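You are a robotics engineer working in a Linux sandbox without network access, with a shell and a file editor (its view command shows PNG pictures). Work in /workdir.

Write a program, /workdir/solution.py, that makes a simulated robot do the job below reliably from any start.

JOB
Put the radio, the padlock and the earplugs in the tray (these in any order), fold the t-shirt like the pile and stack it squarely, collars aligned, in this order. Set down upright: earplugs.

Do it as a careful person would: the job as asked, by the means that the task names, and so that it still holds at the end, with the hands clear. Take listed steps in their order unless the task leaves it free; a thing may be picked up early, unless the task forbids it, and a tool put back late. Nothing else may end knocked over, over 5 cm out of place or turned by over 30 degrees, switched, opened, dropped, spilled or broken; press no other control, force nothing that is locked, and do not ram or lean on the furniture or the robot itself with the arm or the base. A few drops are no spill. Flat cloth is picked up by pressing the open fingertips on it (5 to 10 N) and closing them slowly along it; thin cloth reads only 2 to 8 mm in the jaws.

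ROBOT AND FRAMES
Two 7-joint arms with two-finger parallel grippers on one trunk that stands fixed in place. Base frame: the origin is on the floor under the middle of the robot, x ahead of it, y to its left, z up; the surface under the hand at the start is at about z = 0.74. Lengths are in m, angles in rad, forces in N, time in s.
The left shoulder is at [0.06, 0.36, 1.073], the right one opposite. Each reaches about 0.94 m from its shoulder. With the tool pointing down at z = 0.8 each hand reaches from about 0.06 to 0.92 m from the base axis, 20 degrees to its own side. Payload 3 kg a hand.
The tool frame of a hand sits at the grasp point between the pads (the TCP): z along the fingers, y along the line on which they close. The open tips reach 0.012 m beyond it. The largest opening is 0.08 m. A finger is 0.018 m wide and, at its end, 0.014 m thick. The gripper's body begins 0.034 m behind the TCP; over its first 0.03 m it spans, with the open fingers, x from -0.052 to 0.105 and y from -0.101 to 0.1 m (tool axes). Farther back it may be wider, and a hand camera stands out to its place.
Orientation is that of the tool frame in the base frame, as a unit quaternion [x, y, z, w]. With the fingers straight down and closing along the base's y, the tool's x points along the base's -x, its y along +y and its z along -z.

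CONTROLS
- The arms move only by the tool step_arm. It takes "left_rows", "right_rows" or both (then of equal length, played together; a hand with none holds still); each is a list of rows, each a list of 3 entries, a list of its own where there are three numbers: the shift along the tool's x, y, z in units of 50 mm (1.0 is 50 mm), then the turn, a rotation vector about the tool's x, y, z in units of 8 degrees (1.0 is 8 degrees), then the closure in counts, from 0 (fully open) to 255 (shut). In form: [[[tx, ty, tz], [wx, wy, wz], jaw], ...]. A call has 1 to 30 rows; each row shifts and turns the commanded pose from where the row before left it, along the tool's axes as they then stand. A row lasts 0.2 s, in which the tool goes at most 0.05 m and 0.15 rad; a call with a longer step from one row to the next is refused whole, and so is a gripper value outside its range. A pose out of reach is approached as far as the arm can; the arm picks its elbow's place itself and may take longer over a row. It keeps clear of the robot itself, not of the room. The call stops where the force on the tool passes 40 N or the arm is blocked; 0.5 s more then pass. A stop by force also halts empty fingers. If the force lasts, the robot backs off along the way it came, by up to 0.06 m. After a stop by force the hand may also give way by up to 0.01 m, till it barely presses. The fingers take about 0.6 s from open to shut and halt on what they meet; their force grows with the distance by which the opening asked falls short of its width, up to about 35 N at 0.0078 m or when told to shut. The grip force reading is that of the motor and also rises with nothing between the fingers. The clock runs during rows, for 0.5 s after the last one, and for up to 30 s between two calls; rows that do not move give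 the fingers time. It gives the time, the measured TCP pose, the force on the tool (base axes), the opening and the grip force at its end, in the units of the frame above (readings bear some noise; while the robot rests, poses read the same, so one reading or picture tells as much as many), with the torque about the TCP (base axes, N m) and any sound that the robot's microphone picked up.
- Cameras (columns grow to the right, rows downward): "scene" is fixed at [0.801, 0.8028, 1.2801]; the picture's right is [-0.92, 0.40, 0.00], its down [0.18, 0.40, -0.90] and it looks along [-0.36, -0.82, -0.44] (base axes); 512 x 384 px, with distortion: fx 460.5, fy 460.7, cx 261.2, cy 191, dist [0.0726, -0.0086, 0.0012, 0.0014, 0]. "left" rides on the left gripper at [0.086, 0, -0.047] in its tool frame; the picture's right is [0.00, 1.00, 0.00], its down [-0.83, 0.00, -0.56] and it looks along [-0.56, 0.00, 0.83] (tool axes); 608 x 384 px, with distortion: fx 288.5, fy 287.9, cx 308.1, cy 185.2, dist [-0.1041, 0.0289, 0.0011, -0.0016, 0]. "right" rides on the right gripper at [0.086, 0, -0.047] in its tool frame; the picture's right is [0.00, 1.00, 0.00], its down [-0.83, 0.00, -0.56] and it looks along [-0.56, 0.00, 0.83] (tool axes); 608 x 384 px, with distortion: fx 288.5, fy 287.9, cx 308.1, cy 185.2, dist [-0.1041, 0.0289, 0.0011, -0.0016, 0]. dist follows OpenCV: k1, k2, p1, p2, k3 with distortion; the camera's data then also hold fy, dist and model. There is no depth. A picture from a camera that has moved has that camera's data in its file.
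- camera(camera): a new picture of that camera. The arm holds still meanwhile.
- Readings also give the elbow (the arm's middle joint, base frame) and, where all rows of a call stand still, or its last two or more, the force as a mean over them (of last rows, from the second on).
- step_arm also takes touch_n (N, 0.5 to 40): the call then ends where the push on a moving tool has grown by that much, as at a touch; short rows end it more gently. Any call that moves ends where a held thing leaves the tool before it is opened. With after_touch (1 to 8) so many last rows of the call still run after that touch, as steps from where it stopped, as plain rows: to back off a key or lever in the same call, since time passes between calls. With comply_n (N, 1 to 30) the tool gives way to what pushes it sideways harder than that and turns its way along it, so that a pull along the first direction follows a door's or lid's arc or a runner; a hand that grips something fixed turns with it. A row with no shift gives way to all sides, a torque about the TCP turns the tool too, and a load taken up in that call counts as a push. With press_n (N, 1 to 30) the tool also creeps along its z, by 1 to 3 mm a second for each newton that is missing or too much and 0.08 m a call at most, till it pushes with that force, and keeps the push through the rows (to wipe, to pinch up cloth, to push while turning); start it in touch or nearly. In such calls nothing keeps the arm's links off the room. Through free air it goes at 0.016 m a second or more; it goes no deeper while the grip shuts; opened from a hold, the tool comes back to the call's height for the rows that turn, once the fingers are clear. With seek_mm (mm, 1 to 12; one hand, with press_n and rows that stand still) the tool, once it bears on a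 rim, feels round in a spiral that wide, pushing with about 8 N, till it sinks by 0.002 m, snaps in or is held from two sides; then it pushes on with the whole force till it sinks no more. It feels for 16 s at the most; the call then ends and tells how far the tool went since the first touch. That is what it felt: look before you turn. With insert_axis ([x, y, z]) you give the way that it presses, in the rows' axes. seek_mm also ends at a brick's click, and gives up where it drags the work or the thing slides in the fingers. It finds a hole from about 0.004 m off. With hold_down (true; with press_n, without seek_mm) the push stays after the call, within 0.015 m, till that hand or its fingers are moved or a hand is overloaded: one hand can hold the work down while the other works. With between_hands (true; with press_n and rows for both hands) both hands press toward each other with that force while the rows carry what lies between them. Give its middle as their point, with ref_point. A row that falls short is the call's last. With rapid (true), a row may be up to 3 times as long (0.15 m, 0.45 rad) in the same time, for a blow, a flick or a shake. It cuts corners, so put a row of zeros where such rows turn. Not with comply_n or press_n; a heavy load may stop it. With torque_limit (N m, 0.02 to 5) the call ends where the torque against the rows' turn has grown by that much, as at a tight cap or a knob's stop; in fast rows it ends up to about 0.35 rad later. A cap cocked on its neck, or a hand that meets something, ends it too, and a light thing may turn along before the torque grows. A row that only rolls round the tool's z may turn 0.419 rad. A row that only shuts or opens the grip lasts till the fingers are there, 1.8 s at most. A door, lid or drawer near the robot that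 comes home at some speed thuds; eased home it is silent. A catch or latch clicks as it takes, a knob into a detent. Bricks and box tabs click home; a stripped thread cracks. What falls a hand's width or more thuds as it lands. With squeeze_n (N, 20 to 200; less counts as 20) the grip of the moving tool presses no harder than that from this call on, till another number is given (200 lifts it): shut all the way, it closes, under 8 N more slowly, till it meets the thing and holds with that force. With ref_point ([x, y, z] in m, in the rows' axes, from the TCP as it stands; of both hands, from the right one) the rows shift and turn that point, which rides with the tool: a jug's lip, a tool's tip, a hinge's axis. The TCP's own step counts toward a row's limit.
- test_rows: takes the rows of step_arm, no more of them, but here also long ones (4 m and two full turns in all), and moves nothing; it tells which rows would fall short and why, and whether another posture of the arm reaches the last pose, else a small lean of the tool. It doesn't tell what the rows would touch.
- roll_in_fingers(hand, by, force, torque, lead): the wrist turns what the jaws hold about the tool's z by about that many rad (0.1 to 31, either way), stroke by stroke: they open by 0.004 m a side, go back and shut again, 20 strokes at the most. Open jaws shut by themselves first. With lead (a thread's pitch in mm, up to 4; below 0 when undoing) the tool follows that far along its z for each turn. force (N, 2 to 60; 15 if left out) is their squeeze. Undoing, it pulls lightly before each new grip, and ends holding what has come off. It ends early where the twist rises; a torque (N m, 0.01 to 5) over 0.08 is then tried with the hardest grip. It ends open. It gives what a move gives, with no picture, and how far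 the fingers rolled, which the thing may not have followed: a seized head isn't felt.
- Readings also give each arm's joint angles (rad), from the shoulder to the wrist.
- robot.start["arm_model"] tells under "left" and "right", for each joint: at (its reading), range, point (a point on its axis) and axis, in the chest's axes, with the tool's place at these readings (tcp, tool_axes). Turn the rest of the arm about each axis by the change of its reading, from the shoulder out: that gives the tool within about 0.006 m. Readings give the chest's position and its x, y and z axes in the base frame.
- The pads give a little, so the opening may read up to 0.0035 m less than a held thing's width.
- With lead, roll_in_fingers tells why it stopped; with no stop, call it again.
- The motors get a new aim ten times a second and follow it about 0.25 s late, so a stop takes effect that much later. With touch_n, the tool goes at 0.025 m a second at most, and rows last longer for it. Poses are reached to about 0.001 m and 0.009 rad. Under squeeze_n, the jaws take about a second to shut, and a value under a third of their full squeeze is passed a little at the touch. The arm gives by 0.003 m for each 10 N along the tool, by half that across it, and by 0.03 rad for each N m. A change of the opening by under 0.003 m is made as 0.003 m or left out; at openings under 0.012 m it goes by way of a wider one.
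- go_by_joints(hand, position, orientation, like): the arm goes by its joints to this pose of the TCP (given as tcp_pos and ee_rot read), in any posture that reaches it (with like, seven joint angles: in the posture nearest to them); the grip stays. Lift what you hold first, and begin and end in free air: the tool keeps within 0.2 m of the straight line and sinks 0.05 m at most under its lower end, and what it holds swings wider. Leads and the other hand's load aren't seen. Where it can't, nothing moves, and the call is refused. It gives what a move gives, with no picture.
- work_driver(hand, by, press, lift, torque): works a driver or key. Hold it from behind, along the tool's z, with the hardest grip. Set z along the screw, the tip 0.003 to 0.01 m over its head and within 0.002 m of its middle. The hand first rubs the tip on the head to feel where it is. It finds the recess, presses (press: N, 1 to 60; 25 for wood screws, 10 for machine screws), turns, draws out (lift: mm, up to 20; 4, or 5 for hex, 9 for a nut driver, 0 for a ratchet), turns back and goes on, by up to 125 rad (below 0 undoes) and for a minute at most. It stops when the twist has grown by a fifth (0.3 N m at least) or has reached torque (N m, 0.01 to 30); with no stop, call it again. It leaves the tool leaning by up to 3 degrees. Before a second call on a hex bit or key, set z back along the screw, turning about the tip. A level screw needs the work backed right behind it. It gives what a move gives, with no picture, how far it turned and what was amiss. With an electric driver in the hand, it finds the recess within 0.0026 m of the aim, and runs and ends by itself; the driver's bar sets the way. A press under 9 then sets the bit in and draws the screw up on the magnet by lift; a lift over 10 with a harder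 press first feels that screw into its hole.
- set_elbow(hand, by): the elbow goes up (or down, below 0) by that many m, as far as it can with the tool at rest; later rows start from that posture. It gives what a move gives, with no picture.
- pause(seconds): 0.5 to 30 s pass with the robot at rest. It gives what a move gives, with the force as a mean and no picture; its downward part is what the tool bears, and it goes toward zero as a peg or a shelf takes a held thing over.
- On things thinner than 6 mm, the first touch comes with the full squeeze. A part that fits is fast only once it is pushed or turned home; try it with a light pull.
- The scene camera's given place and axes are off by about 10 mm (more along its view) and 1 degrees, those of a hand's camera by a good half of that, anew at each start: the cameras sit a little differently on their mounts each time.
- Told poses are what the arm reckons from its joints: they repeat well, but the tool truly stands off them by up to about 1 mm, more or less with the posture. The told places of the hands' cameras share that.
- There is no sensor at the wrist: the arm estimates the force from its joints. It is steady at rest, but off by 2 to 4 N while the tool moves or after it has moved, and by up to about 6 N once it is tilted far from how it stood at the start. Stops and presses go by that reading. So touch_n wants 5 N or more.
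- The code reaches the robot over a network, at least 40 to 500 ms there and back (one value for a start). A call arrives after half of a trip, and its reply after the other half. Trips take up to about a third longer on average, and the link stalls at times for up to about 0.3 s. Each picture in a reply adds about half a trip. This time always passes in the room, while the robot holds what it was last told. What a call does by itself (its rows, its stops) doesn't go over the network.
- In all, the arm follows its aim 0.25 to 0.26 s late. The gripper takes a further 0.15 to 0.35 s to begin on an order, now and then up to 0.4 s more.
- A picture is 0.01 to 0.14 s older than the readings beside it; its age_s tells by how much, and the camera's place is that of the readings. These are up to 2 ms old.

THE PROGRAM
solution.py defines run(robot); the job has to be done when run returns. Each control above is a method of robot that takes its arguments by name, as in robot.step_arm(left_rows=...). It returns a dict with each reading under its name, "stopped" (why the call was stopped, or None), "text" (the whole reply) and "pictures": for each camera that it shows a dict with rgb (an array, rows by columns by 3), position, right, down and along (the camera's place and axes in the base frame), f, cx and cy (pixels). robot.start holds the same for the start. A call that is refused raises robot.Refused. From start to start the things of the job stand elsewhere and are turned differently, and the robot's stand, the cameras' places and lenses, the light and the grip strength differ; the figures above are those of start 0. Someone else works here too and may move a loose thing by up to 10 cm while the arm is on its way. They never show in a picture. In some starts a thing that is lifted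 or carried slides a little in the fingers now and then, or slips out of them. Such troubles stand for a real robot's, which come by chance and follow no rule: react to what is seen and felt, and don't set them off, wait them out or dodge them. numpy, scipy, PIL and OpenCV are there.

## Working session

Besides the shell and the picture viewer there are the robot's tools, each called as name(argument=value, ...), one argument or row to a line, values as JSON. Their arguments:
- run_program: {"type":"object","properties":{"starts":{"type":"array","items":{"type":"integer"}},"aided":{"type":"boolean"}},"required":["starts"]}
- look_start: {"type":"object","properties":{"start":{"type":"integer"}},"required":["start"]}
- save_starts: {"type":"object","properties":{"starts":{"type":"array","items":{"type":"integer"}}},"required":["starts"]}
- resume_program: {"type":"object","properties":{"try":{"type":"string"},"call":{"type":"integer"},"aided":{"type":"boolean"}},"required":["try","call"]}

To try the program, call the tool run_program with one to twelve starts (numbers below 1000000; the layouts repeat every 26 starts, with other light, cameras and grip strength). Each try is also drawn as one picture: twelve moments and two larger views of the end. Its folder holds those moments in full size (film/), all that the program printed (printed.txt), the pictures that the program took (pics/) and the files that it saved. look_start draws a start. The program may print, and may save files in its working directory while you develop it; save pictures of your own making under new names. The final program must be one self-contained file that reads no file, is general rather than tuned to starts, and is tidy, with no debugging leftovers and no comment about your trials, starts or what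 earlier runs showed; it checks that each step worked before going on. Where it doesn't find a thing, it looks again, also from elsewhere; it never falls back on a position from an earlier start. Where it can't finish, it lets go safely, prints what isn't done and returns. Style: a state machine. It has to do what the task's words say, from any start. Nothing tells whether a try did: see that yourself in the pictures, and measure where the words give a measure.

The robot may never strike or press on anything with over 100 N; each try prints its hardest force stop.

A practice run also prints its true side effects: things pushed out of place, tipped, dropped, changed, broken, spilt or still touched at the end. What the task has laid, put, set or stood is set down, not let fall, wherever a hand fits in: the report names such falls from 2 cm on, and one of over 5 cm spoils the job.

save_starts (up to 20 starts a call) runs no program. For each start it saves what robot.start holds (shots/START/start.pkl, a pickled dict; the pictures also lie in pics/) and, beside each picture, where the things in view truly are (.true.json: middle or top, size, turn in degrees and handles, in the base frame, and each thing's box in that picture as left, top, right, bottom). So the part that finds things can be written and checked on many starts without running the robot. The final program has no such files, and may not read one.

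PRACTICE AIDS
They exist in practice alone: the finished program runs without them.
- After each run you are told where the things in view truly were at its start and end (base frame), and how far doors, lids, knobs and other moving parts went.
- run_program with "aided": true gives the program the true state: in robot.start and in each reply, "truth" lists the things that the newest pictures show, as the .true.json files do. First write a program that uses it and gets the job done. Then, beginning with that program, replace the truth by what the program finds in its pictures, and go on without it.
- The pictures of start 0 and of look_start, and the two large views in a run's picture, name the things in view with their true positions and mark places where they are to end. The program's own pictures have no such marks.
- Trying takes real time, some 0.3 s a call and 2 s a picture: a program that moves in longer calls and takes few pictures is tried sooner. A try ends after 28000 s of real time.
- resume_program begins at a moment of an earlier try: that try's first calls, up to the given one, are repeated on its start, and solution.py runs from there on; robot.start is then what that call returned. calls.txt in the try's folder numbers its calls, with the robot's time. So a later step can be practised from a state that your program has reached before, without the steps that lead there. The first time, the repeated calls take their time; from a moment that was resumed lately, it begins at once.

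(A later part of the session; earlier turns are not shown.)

```bash
cd /workdir && cat src/a_head.py src/b_view.py
```

```text
"""Put the radio, padlock and earplugs in the tray, then fold the t-shirt and stack it on the pile."""
import itertools
import math
import time

import cv2
import numpy as np
from scipy import ndimage
from scipy.optimize import least_squares, minimize
from scipy.spatial.transform import Rotation

HANDS = ("left", "right")
OTHER = {"left": "right", "right": "left"}
SIDE = {"left": 1.0, "right": -1.0}
TABLE_Z = 0.74
UP = np.array([0.0, 0.0, 1.0])
FINGERS_DOWN = np.diag([-1.0, 1.0, -1.0])
QUARTER = math.pi / 2


class Trouble(Exception):
    """A step could not be carried out."""


# ---------------------------------------------------------------- geometry

def turn(vector):
    """Rotation matrix of a rotation vector."""
    x, y, z = vector
    angle = math.sqrt(x * x + y * y + z * z)
    if angle < 1e-15:
        return np.eye(3)
    k = np.array([[0.0, -z, y], [z, 0.0, -x], [-y, x, 0.0]]) / angle
    return np.eye(3) + math.sin(angle) * k + (1 - math.cos(angle)) * (k @ k)


def turn_vector(matrix):
    return Rotation.from_matrix(matrix).as_rotvec()


def wrap(angle, period=2 * math.pi):
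    return (angle + period / 2) % period - period / 2


def heading(angle):
    return np.array([math.cos(angle), math.sin(angle)])


def angle_of(v):
    return math.atan2(v[1], v[0])


def unit(v):
    return np.asarray(v, float) / max(np.linalg.norm(v), 1e-9)


def left_of(v):
    return np.array([-v[1], v[0]])


def at(xy, height):
    """The point over xy at a height above the table."""
    return np.array([xy[0], xy[1], TABLE_Z + height])


def pose(xy, height, yaw=0.0, pitch=0.0, roll=0.0):
    """Fingers down, the camera looking along yaw; pitch swings the fingers the way it looks, roll to its left."""
    return np.array([xy[0], xy[1], TABLE_Z + height, yaw, pitch, roll])


def raised(p, height):
    """The same pose at another height above the table."""
    return np.r_[p[:2], TABLE_Z + height, p[3:]]


def tool_axes(p):
    return turn((0, 0, p[3])) @ turn((p[5], -p[4], 0)) @ FINGERS_DOWN


def rectangle(centre, angle, half):
    along = heading(angle)
    return np.array([centre + i * half[0] * along + j * half[1] * left_of(along)
                     for i, j in ((1, 1), (-1, 1), (-1, -1), (1, -1))])


def disk(radius):
    r = max(1, int(round(radius)))
    return cv2.getStructuringElement(cv2.MORPH_ELLIPSE, (2 * r + 1, 2 * r + 1))


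def opened(mask, radius):
    return cv2.morphologyEx(mask.astype(np.uint8), cv2.MORPH_OPEN, disk(radius)) > 0


def closed(mask, radius):
    return cv2.morphologyEx(mask.astype(np.uint8), cv2.MORPH_CLOSE, disk(radius)) > 0


def grown(mask, radius):
    return cv2.distanceTransform((~mask).astype(np.uint8), cv2.DIST_L2, 5) <= radius + 0.01


def shrunk(mask, radius):
    return ~grown(~mask, radius)


def filled(mask):
    outlines, _ = cv2.findContours(mask.astype(np.uint8), cv2.RETR_EXTERNAL, cv2.CHAIN_APPROX_SIMPLE)
    return cv2.drawContours(np.zeros(mask.shape, np.uint8), outlines, -1, 1, cv2.FILLED) > 0


def hull(mask):
    outline = cv2.convexHull(cv2.findNonZero(mask.astype(np.uint8)))
    return cv2.fillConvexPoly(np.zeros(mask.shape, np.uint8), outline, 1) > 0


def blobs(mask, least=1):
    """The connected parts of a mask with at least so many pixels, largest first."""
    count, labels, stats, _ = cv2.connectedComponentsWithStats(mask.astype(np.uint8))
    order = sorted(range(1, count), key=lambda i: -stats[i, cv2.CC_STAT_AREA])
    return [labels == i for i in order if stats[i, cv2.CC_STAT_AREA] >= least]


# ---------------------------------------------------------------- pictures

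class Grid:
    """A top view of a patch of table: rows run along x, columns along y."""

    def __init__(self, low, high, step):
        self.low, self.step = np.array(low, float), step
        xs, ys = (np.arange(low[i], high[i], step) for i in (0, 1))
        self.xy = np.stack(np.meshgrid(xs, ys, indexing="ij"), -1)
        self.shape = self.xy.shape[:2]

    @classmethod
    def around(cls, centre, half, step):
        return cls(np.asarray(centre) - half, np.asarray(centre) + half, step)

    def cell(self, xy):
        return (np.asarray(xy) - self.low) / self.step

    def read(self, field, xy, outside=0.0):
        cells = np.moveaxis(self.cell(xy).reshape(-1, 2), -1, 0)
        values = ndimage.map_coordinates(field.astype(np.float32, copy=False), cells, order=1, cval=outside)
        return values.reshape(np.shape(xy)[:-1])

    def area(self, mask):
        return float(mask.sum()) * self.step ** 2

    def fill(self, polygon):
        mask = np.zeros(self.shape, np.uint8)
        cv2.fillPoly(mask, [np.round(self.cell(polygon)[:, ::-1] * 16).astype(np.int32)], 1, shift=4)
        return mask > 0

    def outline(self, mask):
        """The outer contour of a blob, anticlockwise, as table coordinates."""
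        found, _ = cv2.findContours(mask.astype(np.uint8), cv2.RETR_EXTERNAL, cv2.CHAIN_APPROX_NONE)
        points = self.low + max(found, key=len)[:, 0, ::-1] * self.step
        return points if cv2.contourArea(points.astype(np.float32), True) > 0 else points[::-1]

    def depth(self, mask):
        """Signed distance to the mask's border, positive inside."""
        inside = cv2.distanceTransform(mask.astype(np.uint8), cv2.DIST_L2, 5)
        outside = cv2.distanceTransform((~mask).astype(np.uint8), cv2.DIST_L2, 5)
        return np.clip(np.where(mask, inside - 0.5, 0.5 - outside) * self.step, -2, 2).astype(np.float32)


class View:
    """A hand camera's picture with its lens model and its colours relative to the table's green."""

    def __init__(self, picture, hand, gap=0.08, green=None):
        self.hand = hand
        self.rgb = np.ascontiguousarray(picture["rgb"])
        u, _, vt = np.linalg.svd(np.array([picture[k] for k in ("right", "down", "along")], float).T)
        self.told = np.array(picture["position"], float), u @ vt
        self.mount(np.zeros(6))
        self.lens = np.array([[picture["f"], 0, picture["cx"]],
                              [0, picture.get("fy", picture["f"]), picture["cy"]], [0, 0, 1.0]])
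        self.dist = np.array(picture.get("dist", np.zeros(5)), float)
        self.clear = ~self.fingers(gap)
        self.colour = self.log_colour(self.rgb)
        self.green = self.table_colour(green)

    def mount(self, error):
        """Apply the shift and turn by which the camera sits off its told place."""
        self.position = self.told[0] + self.told[1] @ error[:3]
        self.axes = self.told[1] @ turn(error[3:])

    def fingers(self, gap):
        mask = np.zeros(self.rgb.shape[:2], np.uint8)
        mount = np.array([[0, -0.827, -0.562], [1, 0, 0], [0, -0.562, 0.827]])
        for side in (-1, 1):
            corners = [(x, side * (gap / 2 + y), z) for x in (-0.017, 0.017)
                       for y, z in ((-0.007, 0.018), (0.022, 0.018), (-0.007, -0.015), (0.02, -0.04), (0.047, -0.04))]
            rays = (np.array(corners) - (0.086, 0, -0.047)) @ mount
            cv2.fillConvexPoly(mask, cv2.convexHull(self.pixels(rays).astype(np.int32)), 1)
        return mask > 0

    @staticmethod
    def log_colour(rgb):
        """Red over green, blue over green and brightness, all as logarithms."""
        log = np.log(cv2.GaussianBlur(rgb.astype(np.float32), (0, 0), 0.8) + 4)
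        return np.stack([log[..., 0] - log[..., 1], log[..., 2] - log[..., 1], log.mean(-1)], -1)

    def hide(self, balls):
        """Mark what lies behind these balls (x, y, z, radius) as not seen."""
        mask = np.zeros(self.clear.shape, np.uint8)
        for ball in balls:
            sight = unit(ball[:3] - self.position)
            side = unit(np.cross(sight, self.axes[:, 1]))
            ring = [ball[:3] + ball[3] * turn(a * sight) @ side for a in np.arange(12) * math.pi / 6]
            pixels = self.project(ring)
            pixels = pixels[pixels[:, 0] != -1000]
            if len(pixels) > 2:
                cv2.fillConvexPoly(mask, cv2.convexHull(pixels.astype(np.int32)), 1)
        self.clear &= mask == 0

    def table_colour(self, fallback):
        red, blue = self.colour[..., 0], self.colour[..., 1]
        guess = self.clear & (red < -0.06) & (red > -0.4) & (blue < -0.06) & (blue > -0.45)
        if guess.sum() < 4000:
            return np.array([-0.16, -0.18, 4.5]) if fallback is None else fallback
        return np.median(self.colour[guess], 0)

    def pixels(self, rays):
        depth = np.maximum(rays[..., 2], 1e-3)
        x, y = rays[..., 0] / depth, rays[..., 1] / depth
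        r2 = np.minimum(x * x + y * y, 3.0)
        k1, k2, p1, p2, k3 = self.dist
        gain = 1 + r2 * (k1 + r2 * (k2 + r2 * k3))
        u = x * gain + 2 * p1 * x * y + p2 * (r2 + 2 * x * x)
        v = y * gain + p1 * (r2 + 2 * y * y) + 2 * p2 * x * y
        return np.stack([u * self.lens[0, 0] + self.lens[0, 2], v * self.lens[1, 1] + self.lens[1, 2]], -1)

    def project(self, points):
        rays = (np.asarray(points, float) - self.position) @ self.axes
        pixels = self.pixels(rays)
        pixels[rays[..., 2] < 0.4 * np.linalg.norm(rays, axis=-1)] = -1000
        return pixels

    def top(self, grid, height=0.0, within=True):
        """The picture as seen from above, as if everything lay at one height."""
        return Top(self, grid, height, within)


class Top:
    """A view laid onto a grid, with masks of the colours that matter."""

    def __init__(self, view, grid, height, within):
        self.view, self.grid, self.height = view, grid, height
        points = np.dstack([grid.xy, np.full(grid.shape, TABLE_Z + height)])
        pixels = view.project(points).astype(np.float32)
        self.seen = (cv2.remap(view.clear.astype(np.float32), pixels, None, cv2.INTER_LINEAR) > 0.99) & within
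        colour = cv2.remap(view.colour, pixels, None, cv2.INTER_LINEAR) - view.green.astype(np.float32)
        self.redness, self.blueness, self.light = np.moveaxis(colour, -1, 0)

    @property
    def table(self):
        return self.seen & (np.abs(self.redness) < 0.085) & (np.abs(self.blueness) < 0.11)

    @property
    def blue(self):
        return self.seen & (self.blueness - self.redness > 0.27) & (self.blueness > 0.25)

    @property
    def orange(self):
        return self.seen & (self.redness > 0.55) & (self.blueness < -0.2)

    @property
    def red(self):
        return self.seen & (self.redness > 0.48) & (self.blueness > -0.05)

    @property
    def yellow(self):
        return self.seen & (self.redness > 0.17) & (self.redness < 0.55) & (self.blueness < -0.3)

    @property
    def grey(self):
        return (self.seen & (self.blueness > 0.1) & (self.redness > 0.04) & (self.redness < 0.4)
                & (self.blueness - self.redness < 0.22))


def radio_mask(top):
    """Dull grey blobs, made whole across the display, which is as green as the table."""
    step = top.grid.step
    plain = top.seen & ~top.table & ~grown(top.blue | top.orange | top.red | top.yellow, 2)
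    mask = np.zeros_like(plain)
    for part in blobs(closed(opened(closed(plain, 0.002 / step), 0.006 / step), 0.019 / step), 0.001 / step ** 2):
        if np.median(top.light[part]) < 0.15 and top.grey[part].mean() > 0.4:
            mask |= hull(part) if top.grid.area(part) < 0.009 else part
    return mask


def padlock_mask(top):
    return filled(closed(top.red, 0.013 / top.grid.step))


def earplugs_mask(top):
    return filled(closed(top.yellow, 0.004 / top.grid.step))


def tray_mask(top):
    return filled(closed(top.orange, 0.004 / top.grid.step))


def table_pattern(top):
    """The faint mottling of the bare table, and where it can be seen."""
    bare = shrunk(closed(top.table, 1), 5)
    weight = bare.astype(np.float32)

    def mean(sigma):
        return cv2.GaussianBlur(top.light * weight, (0, 0), sigma) / (cv2.GaussianBlur(weight, (0, 0), sigma) + 1e-4)

    fine = mean(1.0) - 2 * mean(5.0) + mean(7.0)
    return np.clip(fine, -0.015, 0.015) * weight, bare


def calibrate(views, grid):
    """Find how each hand's camera sits off its told place, by matching the table's mottling between views."""
    patterns = [table_pattern(v.top(grid)) for v in views]
    size, slack, matches = 32, 9, []
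    for (i, (first, first_ok)), (j, (second, second_ok)) in itertools.combinations(enumerate(patterns), 2):
        both = first_ok & second_ok
        for r in range(slack, grid.shape[0] - size - slack, size // 2):
            for c in range(slack, grid.shape[1] - size - slack, size // 2):
                if both[r:r + size, c:c + size].mean() < 0.7:
                    continue
                score = cv2.matchTemplate(second[r - slack:r + size + slack, c - slack:c + size + slack],
                                          first[r:r + size, c:c + size], cv2.TM_CCOEFF_NORMED)
                a, b = np.unravel_index(score.argmax(), score.shape)
                if score[a, b] < 0.4 or not (0 < a < 2 * slack and 0 < b < 2 * slack):
                    continue
                peak = [(lo - hi) / (2 * (lo + hi - 2 * score[a, b]) - 1e-9)
                        for lo, hi in ((score[a - 1, b], score[a + 1, b]), (score[a, b - 1], score[a, b + 1]))]
                here = grid.xy[r, c] + (size - 1) / 2 * grid.step
                matches.append((i, j, *here, *(here + (np.array([a, b]) - slack + peak) * grid.step), score[a, b]))
    if len(matches) < 12:
        return {h: np.zeros(6) for h in HANDS}
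    matches = np.array(matches)
    pairs = matches[:, :2].astype(int)
    spots = np.dstack([matches[:, 2:6].reshape(-1, 2, 2), np.full(pairs.shape, TABLE_Z)])
    origins, frames = np.array([v.position for v in views]), np.array([v.axes for v in views])
    rays = np.einsum("nka,nkab->nkb", spots - origins[pairs], frames[pairs])
    spread = np.tile([0.004] * 3 + [0.008] * 3, 2)

    def misfit(x):
        error = dict(zip(HANDS, (x * spread).reshape(2, 6)))
        origin = np.array([v.told[0] + v.told[1] @ error[v.hand][:3] for v in views])[pairs]
        way = np.einsum("nkab,nkb->nka", np.array([v.told[1] @ turn(error[v.hand][3:]) for v in views])[pairs], rays)
        hits = origin[..., :2] + way[..., :2] * ((TABLE_Z - origin[..., 2]) / way[..., 2])[..., None]
        gap = (hits[:, 0] - hits[:, 1]) / 0.0015
        return np.r_[(gap * matches[:, 6:] / (1 + (gap ** 2).sum(1, keepdims=True)) ** 0.3).ravel(), 0.7 * x]

    x = least_squares(misfit, np.zeros(12), loss="soft_l1").x
    return dict(zip(HANDS, (x * spread).reshape(2, 6)))
```

```bash
cd /workdir && cat src/c_arm.py
```

```text
# ---------------------------------------------------------------- arms

class Arm:
    """One arm's kinematics, to foresee whether it reaches a pose and where its links will pass."""

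    SPAN = 0.68
    HAND_BALLS = np.array([(x, y, -0.05, 0.017) for x in (-0.017, 0.017) for y in (-0.086, 0.086)]
                          + [(0, y, -0.08, 0.032) for y in (-0.07, 0.07)]
                          + [(0.088, 0, -0.055, 0.022), (-0.032, 0, -0.058, 0.024), (0.05, 0, -0.125, 0.04),
                             (0, 0, -0.14, 0.055), (0, 0, -0.207, 0.062), (0, 0, -0.255, 0.05)])

    def __init__(self, model, chest, chest_axes):
        chest, chest_axes = np.array(chest), np.array(chest_axes)
        self.zero, self.limits = np.array(model["at"]), np.array(model["range"])
        self.points = chest + np.array(model["point"]) @ chest_axes
        self.axes = np.array([unit(a) for a in np.array(model["axis"]) @ chest_axes])
        self.tcp = chest + np.array(model["tcp"]) @ chest_axes
        self.tool = (np.array(model["tool_axes"]) @ chest_axes).T
        self.shoulder = self.points[1]
        self.cross = np.array([np.cross(np.eye(3), a) for a in self.axes])

    def forward(self, joints):
        """The TCP, the tool's axes, and a point on and the direction of each joint's axis."""
        angles = (joints - self.zero)[:, None, None]
        turns = np.eye(3) + np.sin(angles) * self.cross + (1 - np.cos(angles)) * (self.cross @ self.cross)
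        rotation, shift = np.eye(3), np.zeros(3)
        points, axes = np.empty((7, 3)), np.empty((7, 3))
        for i in range(7):
            points[i], axes[i] = rotation @ self.points[i] + shift, rotation @ self.axes[i]
            rotation = rotation @ turns[i]
            shift = points[i] - rotation @ self.points[i]
        return rotation @ self.tcp + shift, rotation @ self.tool, points, axes

    def advance(self, joints, goal, free=np.ones(7), rounds=5):
        """The joints after the least motion of the free ones to a pose, and the arm's balls there; or None."""
        axes_wanted = tool_axes(goal)
        for _ in range(rounds):
            tcp, tool, points, axes = self.forward(joints)
            spin = axes_wanted @ tool.T
            error = np.r_[goal[:3] - tcp, 0.5 * (spin - spin.T)[[2, 0, 1], [1, 2, 0]]]
            if np.abs(error).max() < 0.002:
                inside = (joints > self.limits[:, 0] - 0.005) & (joints < self.limits[:, 1] + 0.005)
                return (joints, self.balls(tcp, tool, points, axes)) if inside.all() else None
            jacobian = np.r_[np.cross(axes, tcp - points).T, axes.T] * free
            step = jacobian.T @ np.linalg.solve(jacobian @ jacobian.T + 1e-4 * np.eye(6), error)
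            joints = joints + step * min(1.0, 0.5 / np.abs(step).max())
        return None

    def posture(self, goal, twist=0.0):
        """Joints for a pose with the elbow up, twisted to the left by so much; or None."""
        bearing = angle_of(goal[:2] - self.shoulder[:2])
        seed = np.array([bearing + twist, 0.3, -twist, 1.9, 0.0, 0.9, goal[3] - bearing])
        seed[[0, 2, 6]] *= np.sign(self.axes[[0, 2, 6], 2])
        reached = self.advance(seed, goal, np.array([1, 1, 0, 1, 1, 1, 1]), 20)
        return reached and reached[0]

    def balls(self, tcp, tool, points, axes):
        """Balls (x, y, z, radius) that wrap the hand, the forearm and the elbow."""
        elbow, wrist = points[3], points[5]
        links = [(*elbow - 0.04 * axes[3], 0.07), (*elbow + 0.04 * axes[3], 0.07), (*(2 * elbow + wrist) / 3, 0.075),
                 (*wrist, 0.065), (*wrist - 0.075 * axes[5], 0.056), (*(elbow + 2 * wrist) / 3 - 0.07 * axes[5], 0.05)]
        return np.r_[np.c_[tcp + self.HAND_BALLS[:, :3] @ tool.T, self.HAND_BALLS[:, 3]], links]

    def wrist(self, places, p):
        """Where the wrist's centre and its bulge would be with the TCP at these places, turned like pose p."""
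        along = tool_axes(p)[:, 2]
        flange = places - 0.207 * along
        back = self.shoulder - flange
        back -= (back @ along)[..., None] * along
        back /= np.linalg.norm(back, axis=-1, keepdims=True)
        return flange + 0.088 * back, flange + 0.088 * back + 0.075 * back @ np.cross(np.eye(3), along)

    def span(self, p):
        """How far the wrist's centre is from the shoulder in a pose."""
        return np.linalg.norm(self.wrist(p[:3], p)[0] - self.shoulder)

    def fits(self, places, p, walls):
        """A quick guess at whether the arm has reach and room with its TCP at these places."""
        centre, bulge = self.wrist(places, p)
        roomy = [bulge[..., :2] @ normal - offset > 0.065 for normal, offset in walls]
        return np.all(roomy + [np.linalg.norm(centre - self.shoulder, axis=-1) < self.SPAN + 0.012], 0)

    def leaned(self, p):
        """The pose with the fingers swung outward by as little as brings it within reach."""
        if self.span(p) <= self.SPAN:
            return p
        outward = np.r_[0, 0, 0, 0, heading(angle_of(p[:2] - self.shoulder[:2]) - p[3])]
        low, high = 0.0, 1.25
        for _ in range(9):
            middle = (low + high) / 2
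            low, high = (low, middle) if self.span(p + middle * outward) <= self.SPAN else (middle, high)
        return p + high * outward

    def yaws(self, xy, yaw, period=2 * math.pi):
        """All yaws equal to this one up to the period that the last joint can take over xy."""
        bearing = angle_of(np.asarray(xy) - self.shoulder[:2])
        low, high = np.sort(self.limits[6] * self.axes[6, 2] / abs(self.axes[6, 2])) + bearing
        first = low + 0.1 + (yaw - low - 0.1) % period
        return list(np.arange(first, high - 0.1, period))


class Body:
    """Both arms: their readings, their moves and their cameras."""

    def __init__(self, robot):
        self.robot, self.reply = robot, robot.start
        start = robot.start
        self.arms = {h: Arm(start["arm_model"][h], start["chest position"], start["chest axes"]) for h in HANDS}
        self.jaws = {h: self.counts(self.gap(h)) for h in HANDS}
        self.mounts = {h: np.zeros(6) for h in HANDS}
        self.greens = dict.fromkeys(HANDS)
        self.walls = []

    @staticmethod
    def counts(opening):
        return int(np.clip(round(255 * (1 - opening / 0.08)), 0, 255))

    def gap(self, hand):
        return self.reply[hand + "_finger_gap"]

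    def joints(self, hand):
        return np.array(self.reply[hand + "_joint angles"], float)

    def axes(self, hand):
        return Rotation.from_quat(self.reply[hand + "_ee_rot"]).as_matrix()

    def pose(self, hand):
        axes = self.axes(hand)
        lean = unit(axes[:2, 2]) * math.acos(np.clip(-axes[2, 2], -1, 1))
        yaw = angle_of((turn((lean[1], -lean[0], 0)).T @ axes @ FINGERS_DOWN)[:, 0])
        arm = self.arms[hand]
        rough = (angle_of(self.reply[hand + "_tcp_pos"][:2] - arm.shoulder[:2])
                 + self.joints(hand)[6] * np.sign(arm.axes[6, 2]))
        yaw = rough + wrap(yaw - rough)
        return np.r_[self.reply[hand + "_tcp_pos"], yaw, lean @ heading(yaw), lean @ left_of(heading(yaw))]

    def balls(self, hand):
        """Balls round the arm as it stands, with one for the fingers."""
        arm = self.arms[hand]
        return np.r_[arm.balls(*arm.forward(self.joints(hand))), [(*self.pose(hand)[:3], 0.02 + self.gap(hand) / 2)]]

    def view(self, picture, hand):
        view = View(picture, hand, self.gap(hand), self.greens[hand])
        view.mount(self.mounts[hand])
        view.hide(self.balls(OTHER[hand]) + (0, 0, 0, 0.015))
        self.greens[hand] = view.green
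        return view

    def look(self, hand):
        return self.view(self.robot.camera(camera=hand)["pictures"][hand], hand)

    def sample(self, paths, shift, spin, lean=True, starts=None):
        """Cut the hands' paths, which have equally many waypoints, into common steps no longer than given."""
        hands = list(paths)
        corners = np.array([[(starts or {}).get(h, self.pose(h)), *paths[h]] for h in hands]).swapaxes(0, 1)

        def cost(a, b):
            gap = b - a
            return max(np.linalg.norm(gap[:, :3], axis=1).max() / shift, np.linalg.norm(gap[:, 3:], axis=1).max() / spin)

        def fitted(poses):
            return np.array([self.arms[h].leaned(p) for h, p in zip(hands, poses)]) if lean else poses

        steps, last = [], corners[0]
        for goal in corners[1:]:
            first, goal = last, fitted(goal)
            count = max(1, math.ceil(cost(first, goal) - 1e-6))
            for share in np.arange(1, count + 1) / count:
                here = fitted(first + (goal - first) * share)
                parts = max(1, math.ceil(cost(last, here) - 1e-6))
                steps += [last + (here - last) * i / parts for i in range(1, parts + 1)]
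                last = here
        return {h: [s[i] for s in steps] for i, h in enumerate(hands)}

    def foresee(self, hand, path, start=None, lean=True, solids=()):
        """The least room left to walls and solids along a path, and the pose and joints at its end."""
        first, joints = start or (self.pose(hand), self.joints(hand))
        steps = self.sample({hand: path}, 0.05, 0.25, lean, {hand: first})[hand]
        rooms = []
        for step in [first] + steps:
            reached = self.arms[hand].advance(joints, step)
            if reached is None:
                return -1.0, None
            joints, balls = reached
            rooms.append(self.room(balls, solids))
        return self.least(rooms), (steps[-1], joints)

    @staticmethod
    def least(rooms):
        """The least of these rooms, but for a first stretch on which the arm only gets out of a tight place."""
        first = next((i for i in range(1, len(rooms)) if rooms[i] < rooms[i - 1] - 0.001), len(rooms) - 1)
        return min(rooms[first:])

    def room(self, balls, solids):
        """The least room between balls and the table, the walls with what may hang on them, and solids."""
        bottoms = balls[:, 2] - balls[:, 3] - TABLE_Z
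        trim = np.where(balls[:, 2] + balls[:, 3] > TABLE_Z + 0.11, 0.018, -0.008)
        return min([bottoms.min() + 0.003]
                   + [(balls[:, :2] @ normal - offset - balls[:, 3] - trim).min() for normal, offset in self.walls]
                   + [np.maximum(s.distance(balls[:, :2]) - balls[:, 3], bottoms - s.height + 0.007).min() for s in solids])

    def play(self, steps, jaws, **options):
        """Send the steps as rows; tell whether the hands got to the last one."""
        count = len(next(iter(steps.values())))
        for first in range(0, count, 30):
            rows = {}
            for hand, poses in steps.items():
                place, axes = self.pose(hand)[:3], self.axes(hand)
                rows[hand + "_rows"] = []
                for p, jaw in zip(poses[first:first + 30], jaws[hand][first:]):
                    shift, spin = axes.T @ (p[:3] - place), turn_vector(axes.T @ tool_axes(p))
                    rows[hand + "_rows"].append([(shift / 0.05).tolist(), (spin / math.radians(8)).tolist(), int(jaw)])
                    place, axes, self.jaws[hand] = p[:3], tool_axes(p), int(jaw)
            self.reply = self.robot.step_arm(**rows, **options)
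            ends = {h: poses[:first + 30][-1] for h, poses in steps.items()}
            if self.reply["stopped"] or any(np.linalg.norm(self.pose(h)[:3] - p[:3]) > 0.007
                                            or abs(self.pose(h)[3] - p[3]) > 0.06 for h, p in ends.items()):
                return False
        return True

    def move(self, paths, speed=0.22, spin=0.68, opening=None, lean=True, **options):
        """Move the hands along their waypoints together; tell whether they arrived."""
        steps = self.sample(paths, 0.2 * speed, 0.2 * spin, lean)
        if speed > 0.22 or spin > 0.68:
            options["rapid"] = True
        jaws = {h: [self.jaws[h] if opening is None else self.counts(opening)] * len(steps[h]) for h in steps}
        return self.play(steps, jaws, **options)

    def travel(self, paths, **options):
        """A move through free air, which has to arrive."""
        if not self.move(paths, **options):
            raise Trouble(f"the arm did not get there ({self.reply['stopped'] or 'out of reach'})")

    def swing_room(self, hand, joints, solids=()):
        """The least room on the way to these joints when all of them turn evenly."""
        arm, first = self.arms[hand], self.joints(hand)
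        way = np.linspace(first, joints, 3 + int(np.abs(joints - first).max() / 0.25))
        return self.least([self.room(arm.balls(*arm.forward(q)), solids) for q in way])

    def swing(self, hand, goal, joints):
        """Go to a pose by the joints, in the posture given."""
        self.reply = self.robot.go_by_joints(hand=hand, position=goal[:3].tolist(), like=joints.tolist(),
                                             orientation=Rotation.from_matrix(tool_axes(goal)).as_quat().tolist())
        if self.reply["stopped"] or np.linalg.norm(self.pose(hand)[:3] - goal[:3]) > 0.01:
            raise Trouble(f"the arm did not get there ({self.reply['stopped']})")

    def grip(self, openings, rows=1, **options):
        self.jaws.update({h: self.counts(width) for h, width in openings.items()})
        still = {h + "_rows": [[[0, 0, 0], [0, 0, 0], self.jaws[h]]] * rows for h in openings}
        self.reply = self.robot.step_arm(**still, **options)
```

```bash
cd /workdir && cat src/d_scene.py src/e_items.py
```

```text
# ---------------------------------------------------------------- the table and the solid things on it

class Table:
    """The table's near edge, its bare top and the walls that bound it."""

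    def __init__(self, views, shoulders):
        self.grid = grid = Grid((-0.1, -1.1), (1.5, 1.3), 0.005)
        green, seen = np.zeros((2,) + grid.shape, bool)
        for view in views:
            top = view.top(grid)
            steep = np.linalg.norm(grid.xy - view.position[:2], axis=-1) < 2.6 * (view.position[2] - TABLE_Z)
            green |= opened(top.table, 2) & steep
            seen |= top.seen & steep
        parts = blobs(closed(green, 3), 4000)
        if not parts:
            raise Trouble("no table in view")
        outline = grid.outline(parts[0])
        border = outline[grid.read(shrunk(seen, 4), outline) > 0.5]
        angle = max(np.radians(np.arange(0, 90, 0.25)),
                    key=lambda a: sum(self.side(outline, border, a + k * QUARTER)[2] for k in range(4)))
        sides = [self.side(outline, border, angle + k * QUARTER) for k in range(4)]
        self.inward, self.edge, _ = max(sides, key=lambda s: s[1])
        self.left = left_of(self.inward)
        self.walls = [(normal, offset) for normal, offset, length in sides
                      if length * grid.step > 0.1 and min(s[:2] @ normal for s in shoulders) > offset + 0.1]
        self.top = grid.fill(cv2.convexHull(outline.astype(np.float32))[:, 0])

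    @staticmethod
    def side(outline, border, angle):
        """The inward normal of the table's side at an angle, its offset, and on how many points it rests."""
        normal = heading(angle)
        depths = border @ normal
        depths = depths[depths < (outline @ normal).min() + 0.03]
        if len(depths) == 0:
            return normal, (outline @ normal).min(), 0
        middle = np.median(depths)
        return normal, middle - 0.002, np.exp(-0.5 * ((depths - middle) / 0.004) ** 2).sum()

    @property
    def yaw(self):
        return angle_of(self.inward)

    def place(self, deep, across):
        """The point so deep in from the near edge and so far to the left."""
        return (self.edge + deep) * self.inward + across * self.left

    def deep(self, xy):
        return np.asarray(xy)[..., :2] @ self.inward - self.edge

    def across(self, xy):
        return np.asarray(xy)[..., :2] @ self.left

    def covers(self, grid):
        return self.grid.read(shrunk(self.top, 1), grid.xy) > 0.5


class Solid:
    """A box on the table: its middle, the angle of its long axis, its half sizes and its height."""

    def __init__(self, centre, angle, half, height):
        self.centre, self.angle, self.half, self.height = np.array(centre, float), angle, np.array(half), height

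    @property
    def along(self):
        return heading(self.angle)

    @property
    def corners(self):
        return rectangle(self.centre, self.angle, self.half)

    def local(self, xy):
        return (np.asarray(xy) - self.centre) @ np.array([self.along, left_of(self.along)]).T

    def point(self, ahead, left):
        return self.centre + ahead * self.along + left * left_of(self.along)

    def distance(self, xy):
        """Signed distance from the outline, positive outside."""
        beyond = np.abs(self.local(xy)) - self.half
        return np.linalg.norm(np.maximum(beyond, 0), axis=-1) + np.minimum(beyond.max(-1), 0)

    def fitted(self, grid, evidence, free=False):
        """This box shifted and turned, and resized if free, to cover the most positive evidence."""
        near = (np.abs(self.distance(grid.xy)) < 0.025) & (evidence != 0)
        points, weights = grid.xy[near], evidence[near]

        def box(x):
            grow = 0.01 * x[3:] if free else 0
            return Solid(self.centre + 0.01 * x[:2], self.angle + 0.01 * x[2] / self.half.max(),
                         self.half + grow, self.height)

        def loss(x):
            trial = box(x)
            return -weights @ np.prod(1 + np.tanh((trial.half - np.abs(trial.local(points))) / 0.003), -1)

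        size = 5 if free else 3
        simplex = np.r_[np.zeros((1, size)), 0.4 * np.eye(size)]
        return box(minimize(loss, simplex[0], method="Nelder-Mead",
                            options={"initial_simplex": simplex, "xatol": 0.02, "fatol": 1e9}).x)


def footprint(views, grid, heights, colour, background=None, within=True):
    """Evidence for where a thing of one colour stands: 1 inside, -1 outside, 0 where nothing shows."""
    inside, outside = np.zeros((2,) + grid.shape)
    for view in views:
        tops = [view.top(grid, h, within) for h in heights]
        masks = [colour(t) for t in tops]
        inside += np.all(masks, 0)
        outside += np.any([(t.seen if background is None else background(t)) & ~m for t, m in zip(tops, masks)], 0)
    return np.sign(inside - 1.5 * outside)


def box_around(grid, mask, height):
    centre, sides, degrees = cv2.minAreaRect(grid.xy[mask].astype(np.float32))
    angle = math.radians(degrees) + (QUARTER if sides[1] > sides[0] else 0)
    return Solid(centre, angle, np.sort(sides)[::-1] / 2, height)


class Kind:
    """What is known of a thing beforehand: its body's half sizes, its height, its colour and what juts from it."""

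    def __init__(self, name, half, height, colour, tail=0.0, grasp=0.016):
        self.name, self.half, self.height, self.colour = name, np.array(half), height, colour
        self.tail, self.grasp = tail, grasp

    def find(self, views, table, near=None, radius=0.16, floor=0.0):
        """The thing's body as a box that points toward its tail, or None."""
        grid = (Grid((0.1, -1.0), (1.25, 1.1), 0.003) if near is None else Grid.around(near, radius, 0.0015))
        heights = (floor + 0.2 * self.height, floor + 0.85 * self.height)
        evidence = footprint(views, grid, heights, self.colour, within=table.covers(grid))
        area = 4 * self.half.prod()
        boxes = []
        for part in blobs(opened(evidence > 0, 0.008 / grid.step), 0.4 * area / grid.step ** 2):
            box = box_around(grid, part, self.height)
            boxes.append((np.abs(np.log(box.half / self.half)).sum() + 1 - grid.area(part) / (4 * box.half.prod()), box))
        if not boxes or min(b[0] for b in boxes) > 0.8:
            return None
        box = min(boxes, key=lambda b: b[0])[1]
        if not self.tail:
            return Solid(box.centre, 0.0, self.half, self.height)
        tops = [v.top(grid, floor + 0.5 * self.height, table.covers(grid)) for v in views]
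        metal = sum(t.grey & ~grown(self.colour(t), 0.004 / grid.step) for t in tops)
        options = []
        for quarter in range(0, 4, 1 if self.half[0] < 1.5 * self.half[1] else 2):
            body = Solid(box.centre, box.angle + quarter * QUARTER, self.half, self.height)
            zone = Solid(body.point(self.half[0] + 0.021, 0), body.angle, (0.013, self.half[1]), 0)
            options.append((metal[grid.fill(zone.corners)].sum(), body))
        return max(options, key=lambda o: o[0])[1].fitted(grid, evidence)

    def whole(self, body):
        """The box round the body and its tail."""
        return Solid(body.point(self.tail / 2, 0), body.angle, self.half + (self.tail / 2, 0), self.height)


ITEMS = (Kind("radio", (0.049, 0.025), 0.03, radio_mask, tail=0.04),
         Kind("padlock", (0.024, 0.019), 0.02, padlock_mask, tail=0.033),
         Kind("earplugs", (0.022, 0.022), 0.045, earplugs_mask, grasp=0.028))
TRAY_HEIGHT, TRAY_FLOOR, TRAY_WALL = 0.04, 0.004, 0.004


def find_tray(views, known=None):
    """The tray's outer box; where it is known already, its size is kept."""
    grid = Grid((0.1, -1.0), (1.25, 1.1), 0.003) if known is None else Grid.around(known.centre, 0.26, 0.002)
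    evidence = footprint(views, grid, (0.01, TRAY_HEIGHT - 0.002), tray_mask, lambda t: t.table)
    parts = blobs(opened(evidence > 0, 0.004 / grid.step), 0.008 / grid.step ** 2)
    if not parts:
        return None
    box = box_around(grid, parts[0], TRAY_HEIGHT)
    if known is None:
        return box.fitted(grid, evidence, free=True)
    turned = known.angle + wrap(box.angle - known.angle, QUARTER)
    trials = [guess.fitted(grid, evidence) for guess in (known, Solid(box.centre, turned, known.half, TRAY_HEIGHT))]
    return max(trials, key=lambda t: evidence[t.distance(grid.xy) < 0].sum())


def box_gap(first, second):
    """How far apart two boxes are; below zero where they overlap."""
    return min(a.distance(np.linspace(b.corners, np.roll(b.corners, 1, 0), 9)).min()
               for a, b in ((first, second), (second, first)))


def lettering(top, cloth):
    """The middles of the yellow emblem and of the white words on a piece of cloth, each None where absent."""
    inner = shrunk(cloth, 0.005 / top.grid.step)
    if not (inner & top.blue).any():
        return None, None
    emblem = inner & top.seen & (top.blueness < -0.1) & (top.redness > 0.2)
    words = inner & top.seen & (top.light > np.median(top.light[inner & top.blue]) + 0.45) & (top.blueness > 0.12)
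    words &= ~grown(emblem, 0.006 / top.grid.step)
    return tuple(top.grid.xy[m].mean(0) if top.grid.area(m) > 1.5e-4 else None for m in (emblem, words))


def cloth_mask(top):
    return filled(closed(top.blue, 0.003 / top.grid.step))


PILE_HEIGHT = 0.042


def find_pile(views, known=None):
    """The pile of folded shirts as a box that points toward their collars."""
    grid = Grid((0.1, -1.0), (1.25, 1.1), 0.003) if known is None else Grid.around(known.centre, 0.28, 0.002)
    evidence = footprint(views, grid, (0.7 * PILE_HEIGHT, PILE_HEIGHT), cloth_mask, lambda t: t.table)
    parts = blobs(opened(evidence > 0, 0.03 / grid.step), 0.03 / grid.step ** 2)
    boxes = [box_around(grid, part, PILE_HEIGHT) for part in parts]
    squareness = [grid.area(part) / (4 * box.half.prod()) for part, box in zip(parts, boxes)]
    if not parts or max(squareness) < 0.88:
        return None
    box = boxes[int(np.argmax(squareness))].fitted(grid, evidence, free=True)
    close = Grid.around(box.centre, 0.2, 0.002)
    face = close.fill(box.corners)
    marks = [lettering(top, face) for top in (v.top(close, PILE_HEIGHT) for v in views) if top.seen[face].mean() > 0.8]
    ways = [emblem - words for emblem, words in marks if emblem is not None and words is not None]
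    if not ways:
        return None
    quarters = round(wrap(angle_of(np.mean(ways, 0)) - box.angle) / QUARTER)
    return Solid(box.centre, wrap(box.angle + quarters * QUARTER), np.roll(box.half, quarters), PILE_HEIGHT)


def find_heap(views, table, pile):
    """A box round the crumpled shirt."""
    grid = Grid((0.1, -1.0), (1.25, 1.1), 0.004)
    evidence = footprint(views, grid, (0.015,), cloth_mask, lambda t: t.table, table.covers(grid))
    parts = blobs(opened((evidence > 0) & (pile.distance(grid.xy) > 0.02), 2), 0.012 / grid.step ** 2)
    return box_around(grid, parts[0], 0.09) if parts else None


# ---------------------------------------------------------------- planning how a thing goes into the tray

class Transfer:
    """One thing's way from where it lies to where it is set down."""

    ENTRY, HOVER = 0.18, 0.12

    def __init__(self, kind, box, hand, grasp):
        self.kind, self.box, self.hand, self.grasp = kind, box, hand, grasp
        self.twist, self.goal, self.floor = 0.0, None, 0.0

    @property
    def opening(self):
        return min(0.08, 2 * self.kind.half[1] + 0.028)

    def holding(self, box):
        """The hand's pose that holds the thing level in this grasp when the thing is at that box."""
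        return pose(box.point(*self.box.local(self.grasp[:2])), self.grasp[2] - TABLE_Z,
                    self.grasp[3] + box.angle - self.box.angle, self.grasp[4])

    def fingers(self, p, opening):
        """The room that the fingers take near their tips."""
        return Solid(p[:2], p[3], (0.011 + 0.03 * abs(p[4]), opening / 2 + 0.02), 0.0)

    def above(self, height, walls):
        """A pose above the grasp, the farther off a near wall the higher it is."""
        off = sum(normal * np.clip(0.2 + offset - self.grasp[:2] @ normal, 0, height - 0.08) for normal, offset in walls)
        return raised(np.r_[self.grasp[:2] + off, self.grasp[2:]], height)

    def descent(self):
        return [raised(self.grasp, self.kind.height + 0.04), raised(self.grasp, self.kind.height + 0.022)]

    def carry(self, solids):
        """The lift and the way to above the goal, no higher than what is in between demands."""
        end = self.holding(self.goal)
        line = np.linspace(self.grasp[:2], end[:2], 40)
        over = [s.height for s in solids if s.distance(line).min() < 0.03 + self.kind.half[0] + self.kind.tail]
        height = self.grasp[2] - TABLE_Z + max(over + [0.01]) + 0.011
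        return [raised(self.grasp, height), raised(end, height)]

    def landing(self):
        return self.holding(self.goal) + (0, 0, self.floor, 0, 0, 0)


def grasps(body, hand, kind, box, solids):
    """Ways for a hand to take a thing, most convenient first, each with the arm's state when it holds."""
    arm, options = body.arms[hand], []
    bearing = angle_of(box.centre - arm.shoulder[:2])
    long = kind.half[0] > 0.04
    for yaw in arm.yaws(box.centre, box.angle, math.pi if kind.tail else math.pi / 4):
        facing = Solid(box.centre, box.angle if kind.tail else yaw, box.half, box.height)
        for pitch, roll, shift in itertools.product((0.0, -0.2, 0.13, -0.4), (0.0, -0.17, 0.17) if long else (0.0,),
                                                    (0.0, -0.022) if long else (0.0,)):
            way = Transfer(kind, facing, hand, pose(box.point(shift, 0), kind.grasp + 0.025 * abs(roll), yaw, pitch, roll))
            if arm.fits(way.grasp[:3], way.grasp, ()):
                crowding = min([box_gap(way.fingers(way.grasp, way.opening), s) for s in solids] + [0.01])
                cost = 0.15 * abs(yaw - bearing) + 4 * abs(pitch) + 12 * abs(roll) + 40 * abs(shift) - 100 * crowding
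                options.append((cost, way))
    hard = [s for s in solids if s.height < 0.06]
    away = sum(normal @ left_of(heading(bearing)) for normal, offset in body.walls
               if arm.shoulder[:2] @ normal - offset < 0.4)
    for _, way in sorted(options, key=lambda o: o[0])[:40]:
        entry, path = way.above(way.ENTRY, body.walls), [way.above(way.HOVER, body.walls), *way.descent(), way.grasp]
        for way.twist in (0.6 * np.sign(away), np.sign(away)) if abs(away) > 0.3 else (0.0,):
            joints = arm.posture(entry, way.twist)
            room, state = (-1, None) if joints is None else body.foresee(hand, path, (entry, joints), False, hard)
            if room > 0.008:
                yield way, state


def tray_slots(body, way, tray, contents, table):
    """Places in the tray with room for the thing and the fingers; the handiest corner is kept for last."""
    kind, arm, slots = way.kind, body.arms[way.hand], []
    inner = Solid(tray.centre, tray.angle, tray.half - TRAY_WALL - 0.003, 0)
    places = np.array([tray.point(*o) for o in itertools.product(np.arange(-0.07, 0.071, 0.005), repeat=2)])
    handiest = max(rectangle(tray.centre, tray.angle, inner.half - 0.035), key=lambda c: c @ (table.left - table.inward))
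    for quarter in range(-3, 4):
        angle = way.box.angle + wrap(tray.angle - way.box.angle, QUARTER) + quarter * QUARTER
        box = Solid((0, 0), angle, kind.half, kind.height)
        hold = way.holding(box)
        if not np.isclose(arm.yaws(tray.centre, hold[3]), hold[3]).any():
            continue
        shapes = kind.whole(box), way.fingers(hold, 2 * kind.half[1] + 0.012)
        rim = np.concatenate([np.linspace(s.corners, np.roll(s.corners, 1, 0), 5).reshape(-1, 2) for s in shapes])
        points = places[:, None] + rim
        room = np.min([-inner.distance(points)] + [s.distance(points) for s in contents], (0, 2))
        middles = places + shapes[0].centre
        packing = np.linalg.norm(middles - handiest, axis=1) + np.abs(tray.local(middles)).max(1)
        kept = np.linalg.norm(points[:, :len(rim) // 2] - handiest, axis=-1).min(1)
        packing -= 5 * np.maximum(0.04 - kept, 0) if kind.tail else 0
        score = 25 * np.minimum(room, 0.011 if kind.tail else 0.016) + packing - 0.006 * abs(quarter)
        allowed = (room > 0.003) & arm.fits(np.c_[places, np.zeros(len(places))] + hold[:3], hold, body.walls)
        for _ in range(3):
            if allowed.any():
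                best = np.argmax(np.where(allowed, score, -1))
                slots.append((score[best], Solid(places[best], angle, kind.half, kind.height)))
                allowed &= (places - places[best]) @ table.left > 0.008
    return [box for _, box in sorted(slots, key=lambda s: -s[0])]


def handover_spots(way, table, solids, shoulders):
    """Free places on the table, those that both hands reach best first."""
    places = np.array([table.place(deep, table.across(way.box.centre) + across)
                       for deep in np.arange(0.07, 0.3, 0.02) for across in np.arange(-0.6, 0.6, 0.02)])
    places = places[np.min([s.distance(places) for s in solids], 0) > 0.075]
    reach = np.linalg.norm(places - shoulders[OTHER[way.hand]][:2], axis=1)
    cost = 3 * np.maximum(reach - 0.68, 0) + np.linalg.norm(places - way.box.centre, axis=1)
    return [Solid(places[i], way.box.angle, way.kind.half, way.kind.height) for i in np.argsort(cost)[:12] if reach[i] < 0.75]


def workable(body, way, state, goals, floor, solids):
    """Give the transfer the first of these goals that the arm can serve; tell whether there was one."""
    way.floor = floor
    for way.goal in goals[:12]:
        path = way.carry(solids) + [way.landing(), raised(way.landing(), way.HOVER)]
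        if body.foresee(way.hand, path, state, False, [s for s in solids if s.height < 0.06])[0] > 0.008:
            return True
    return False
```

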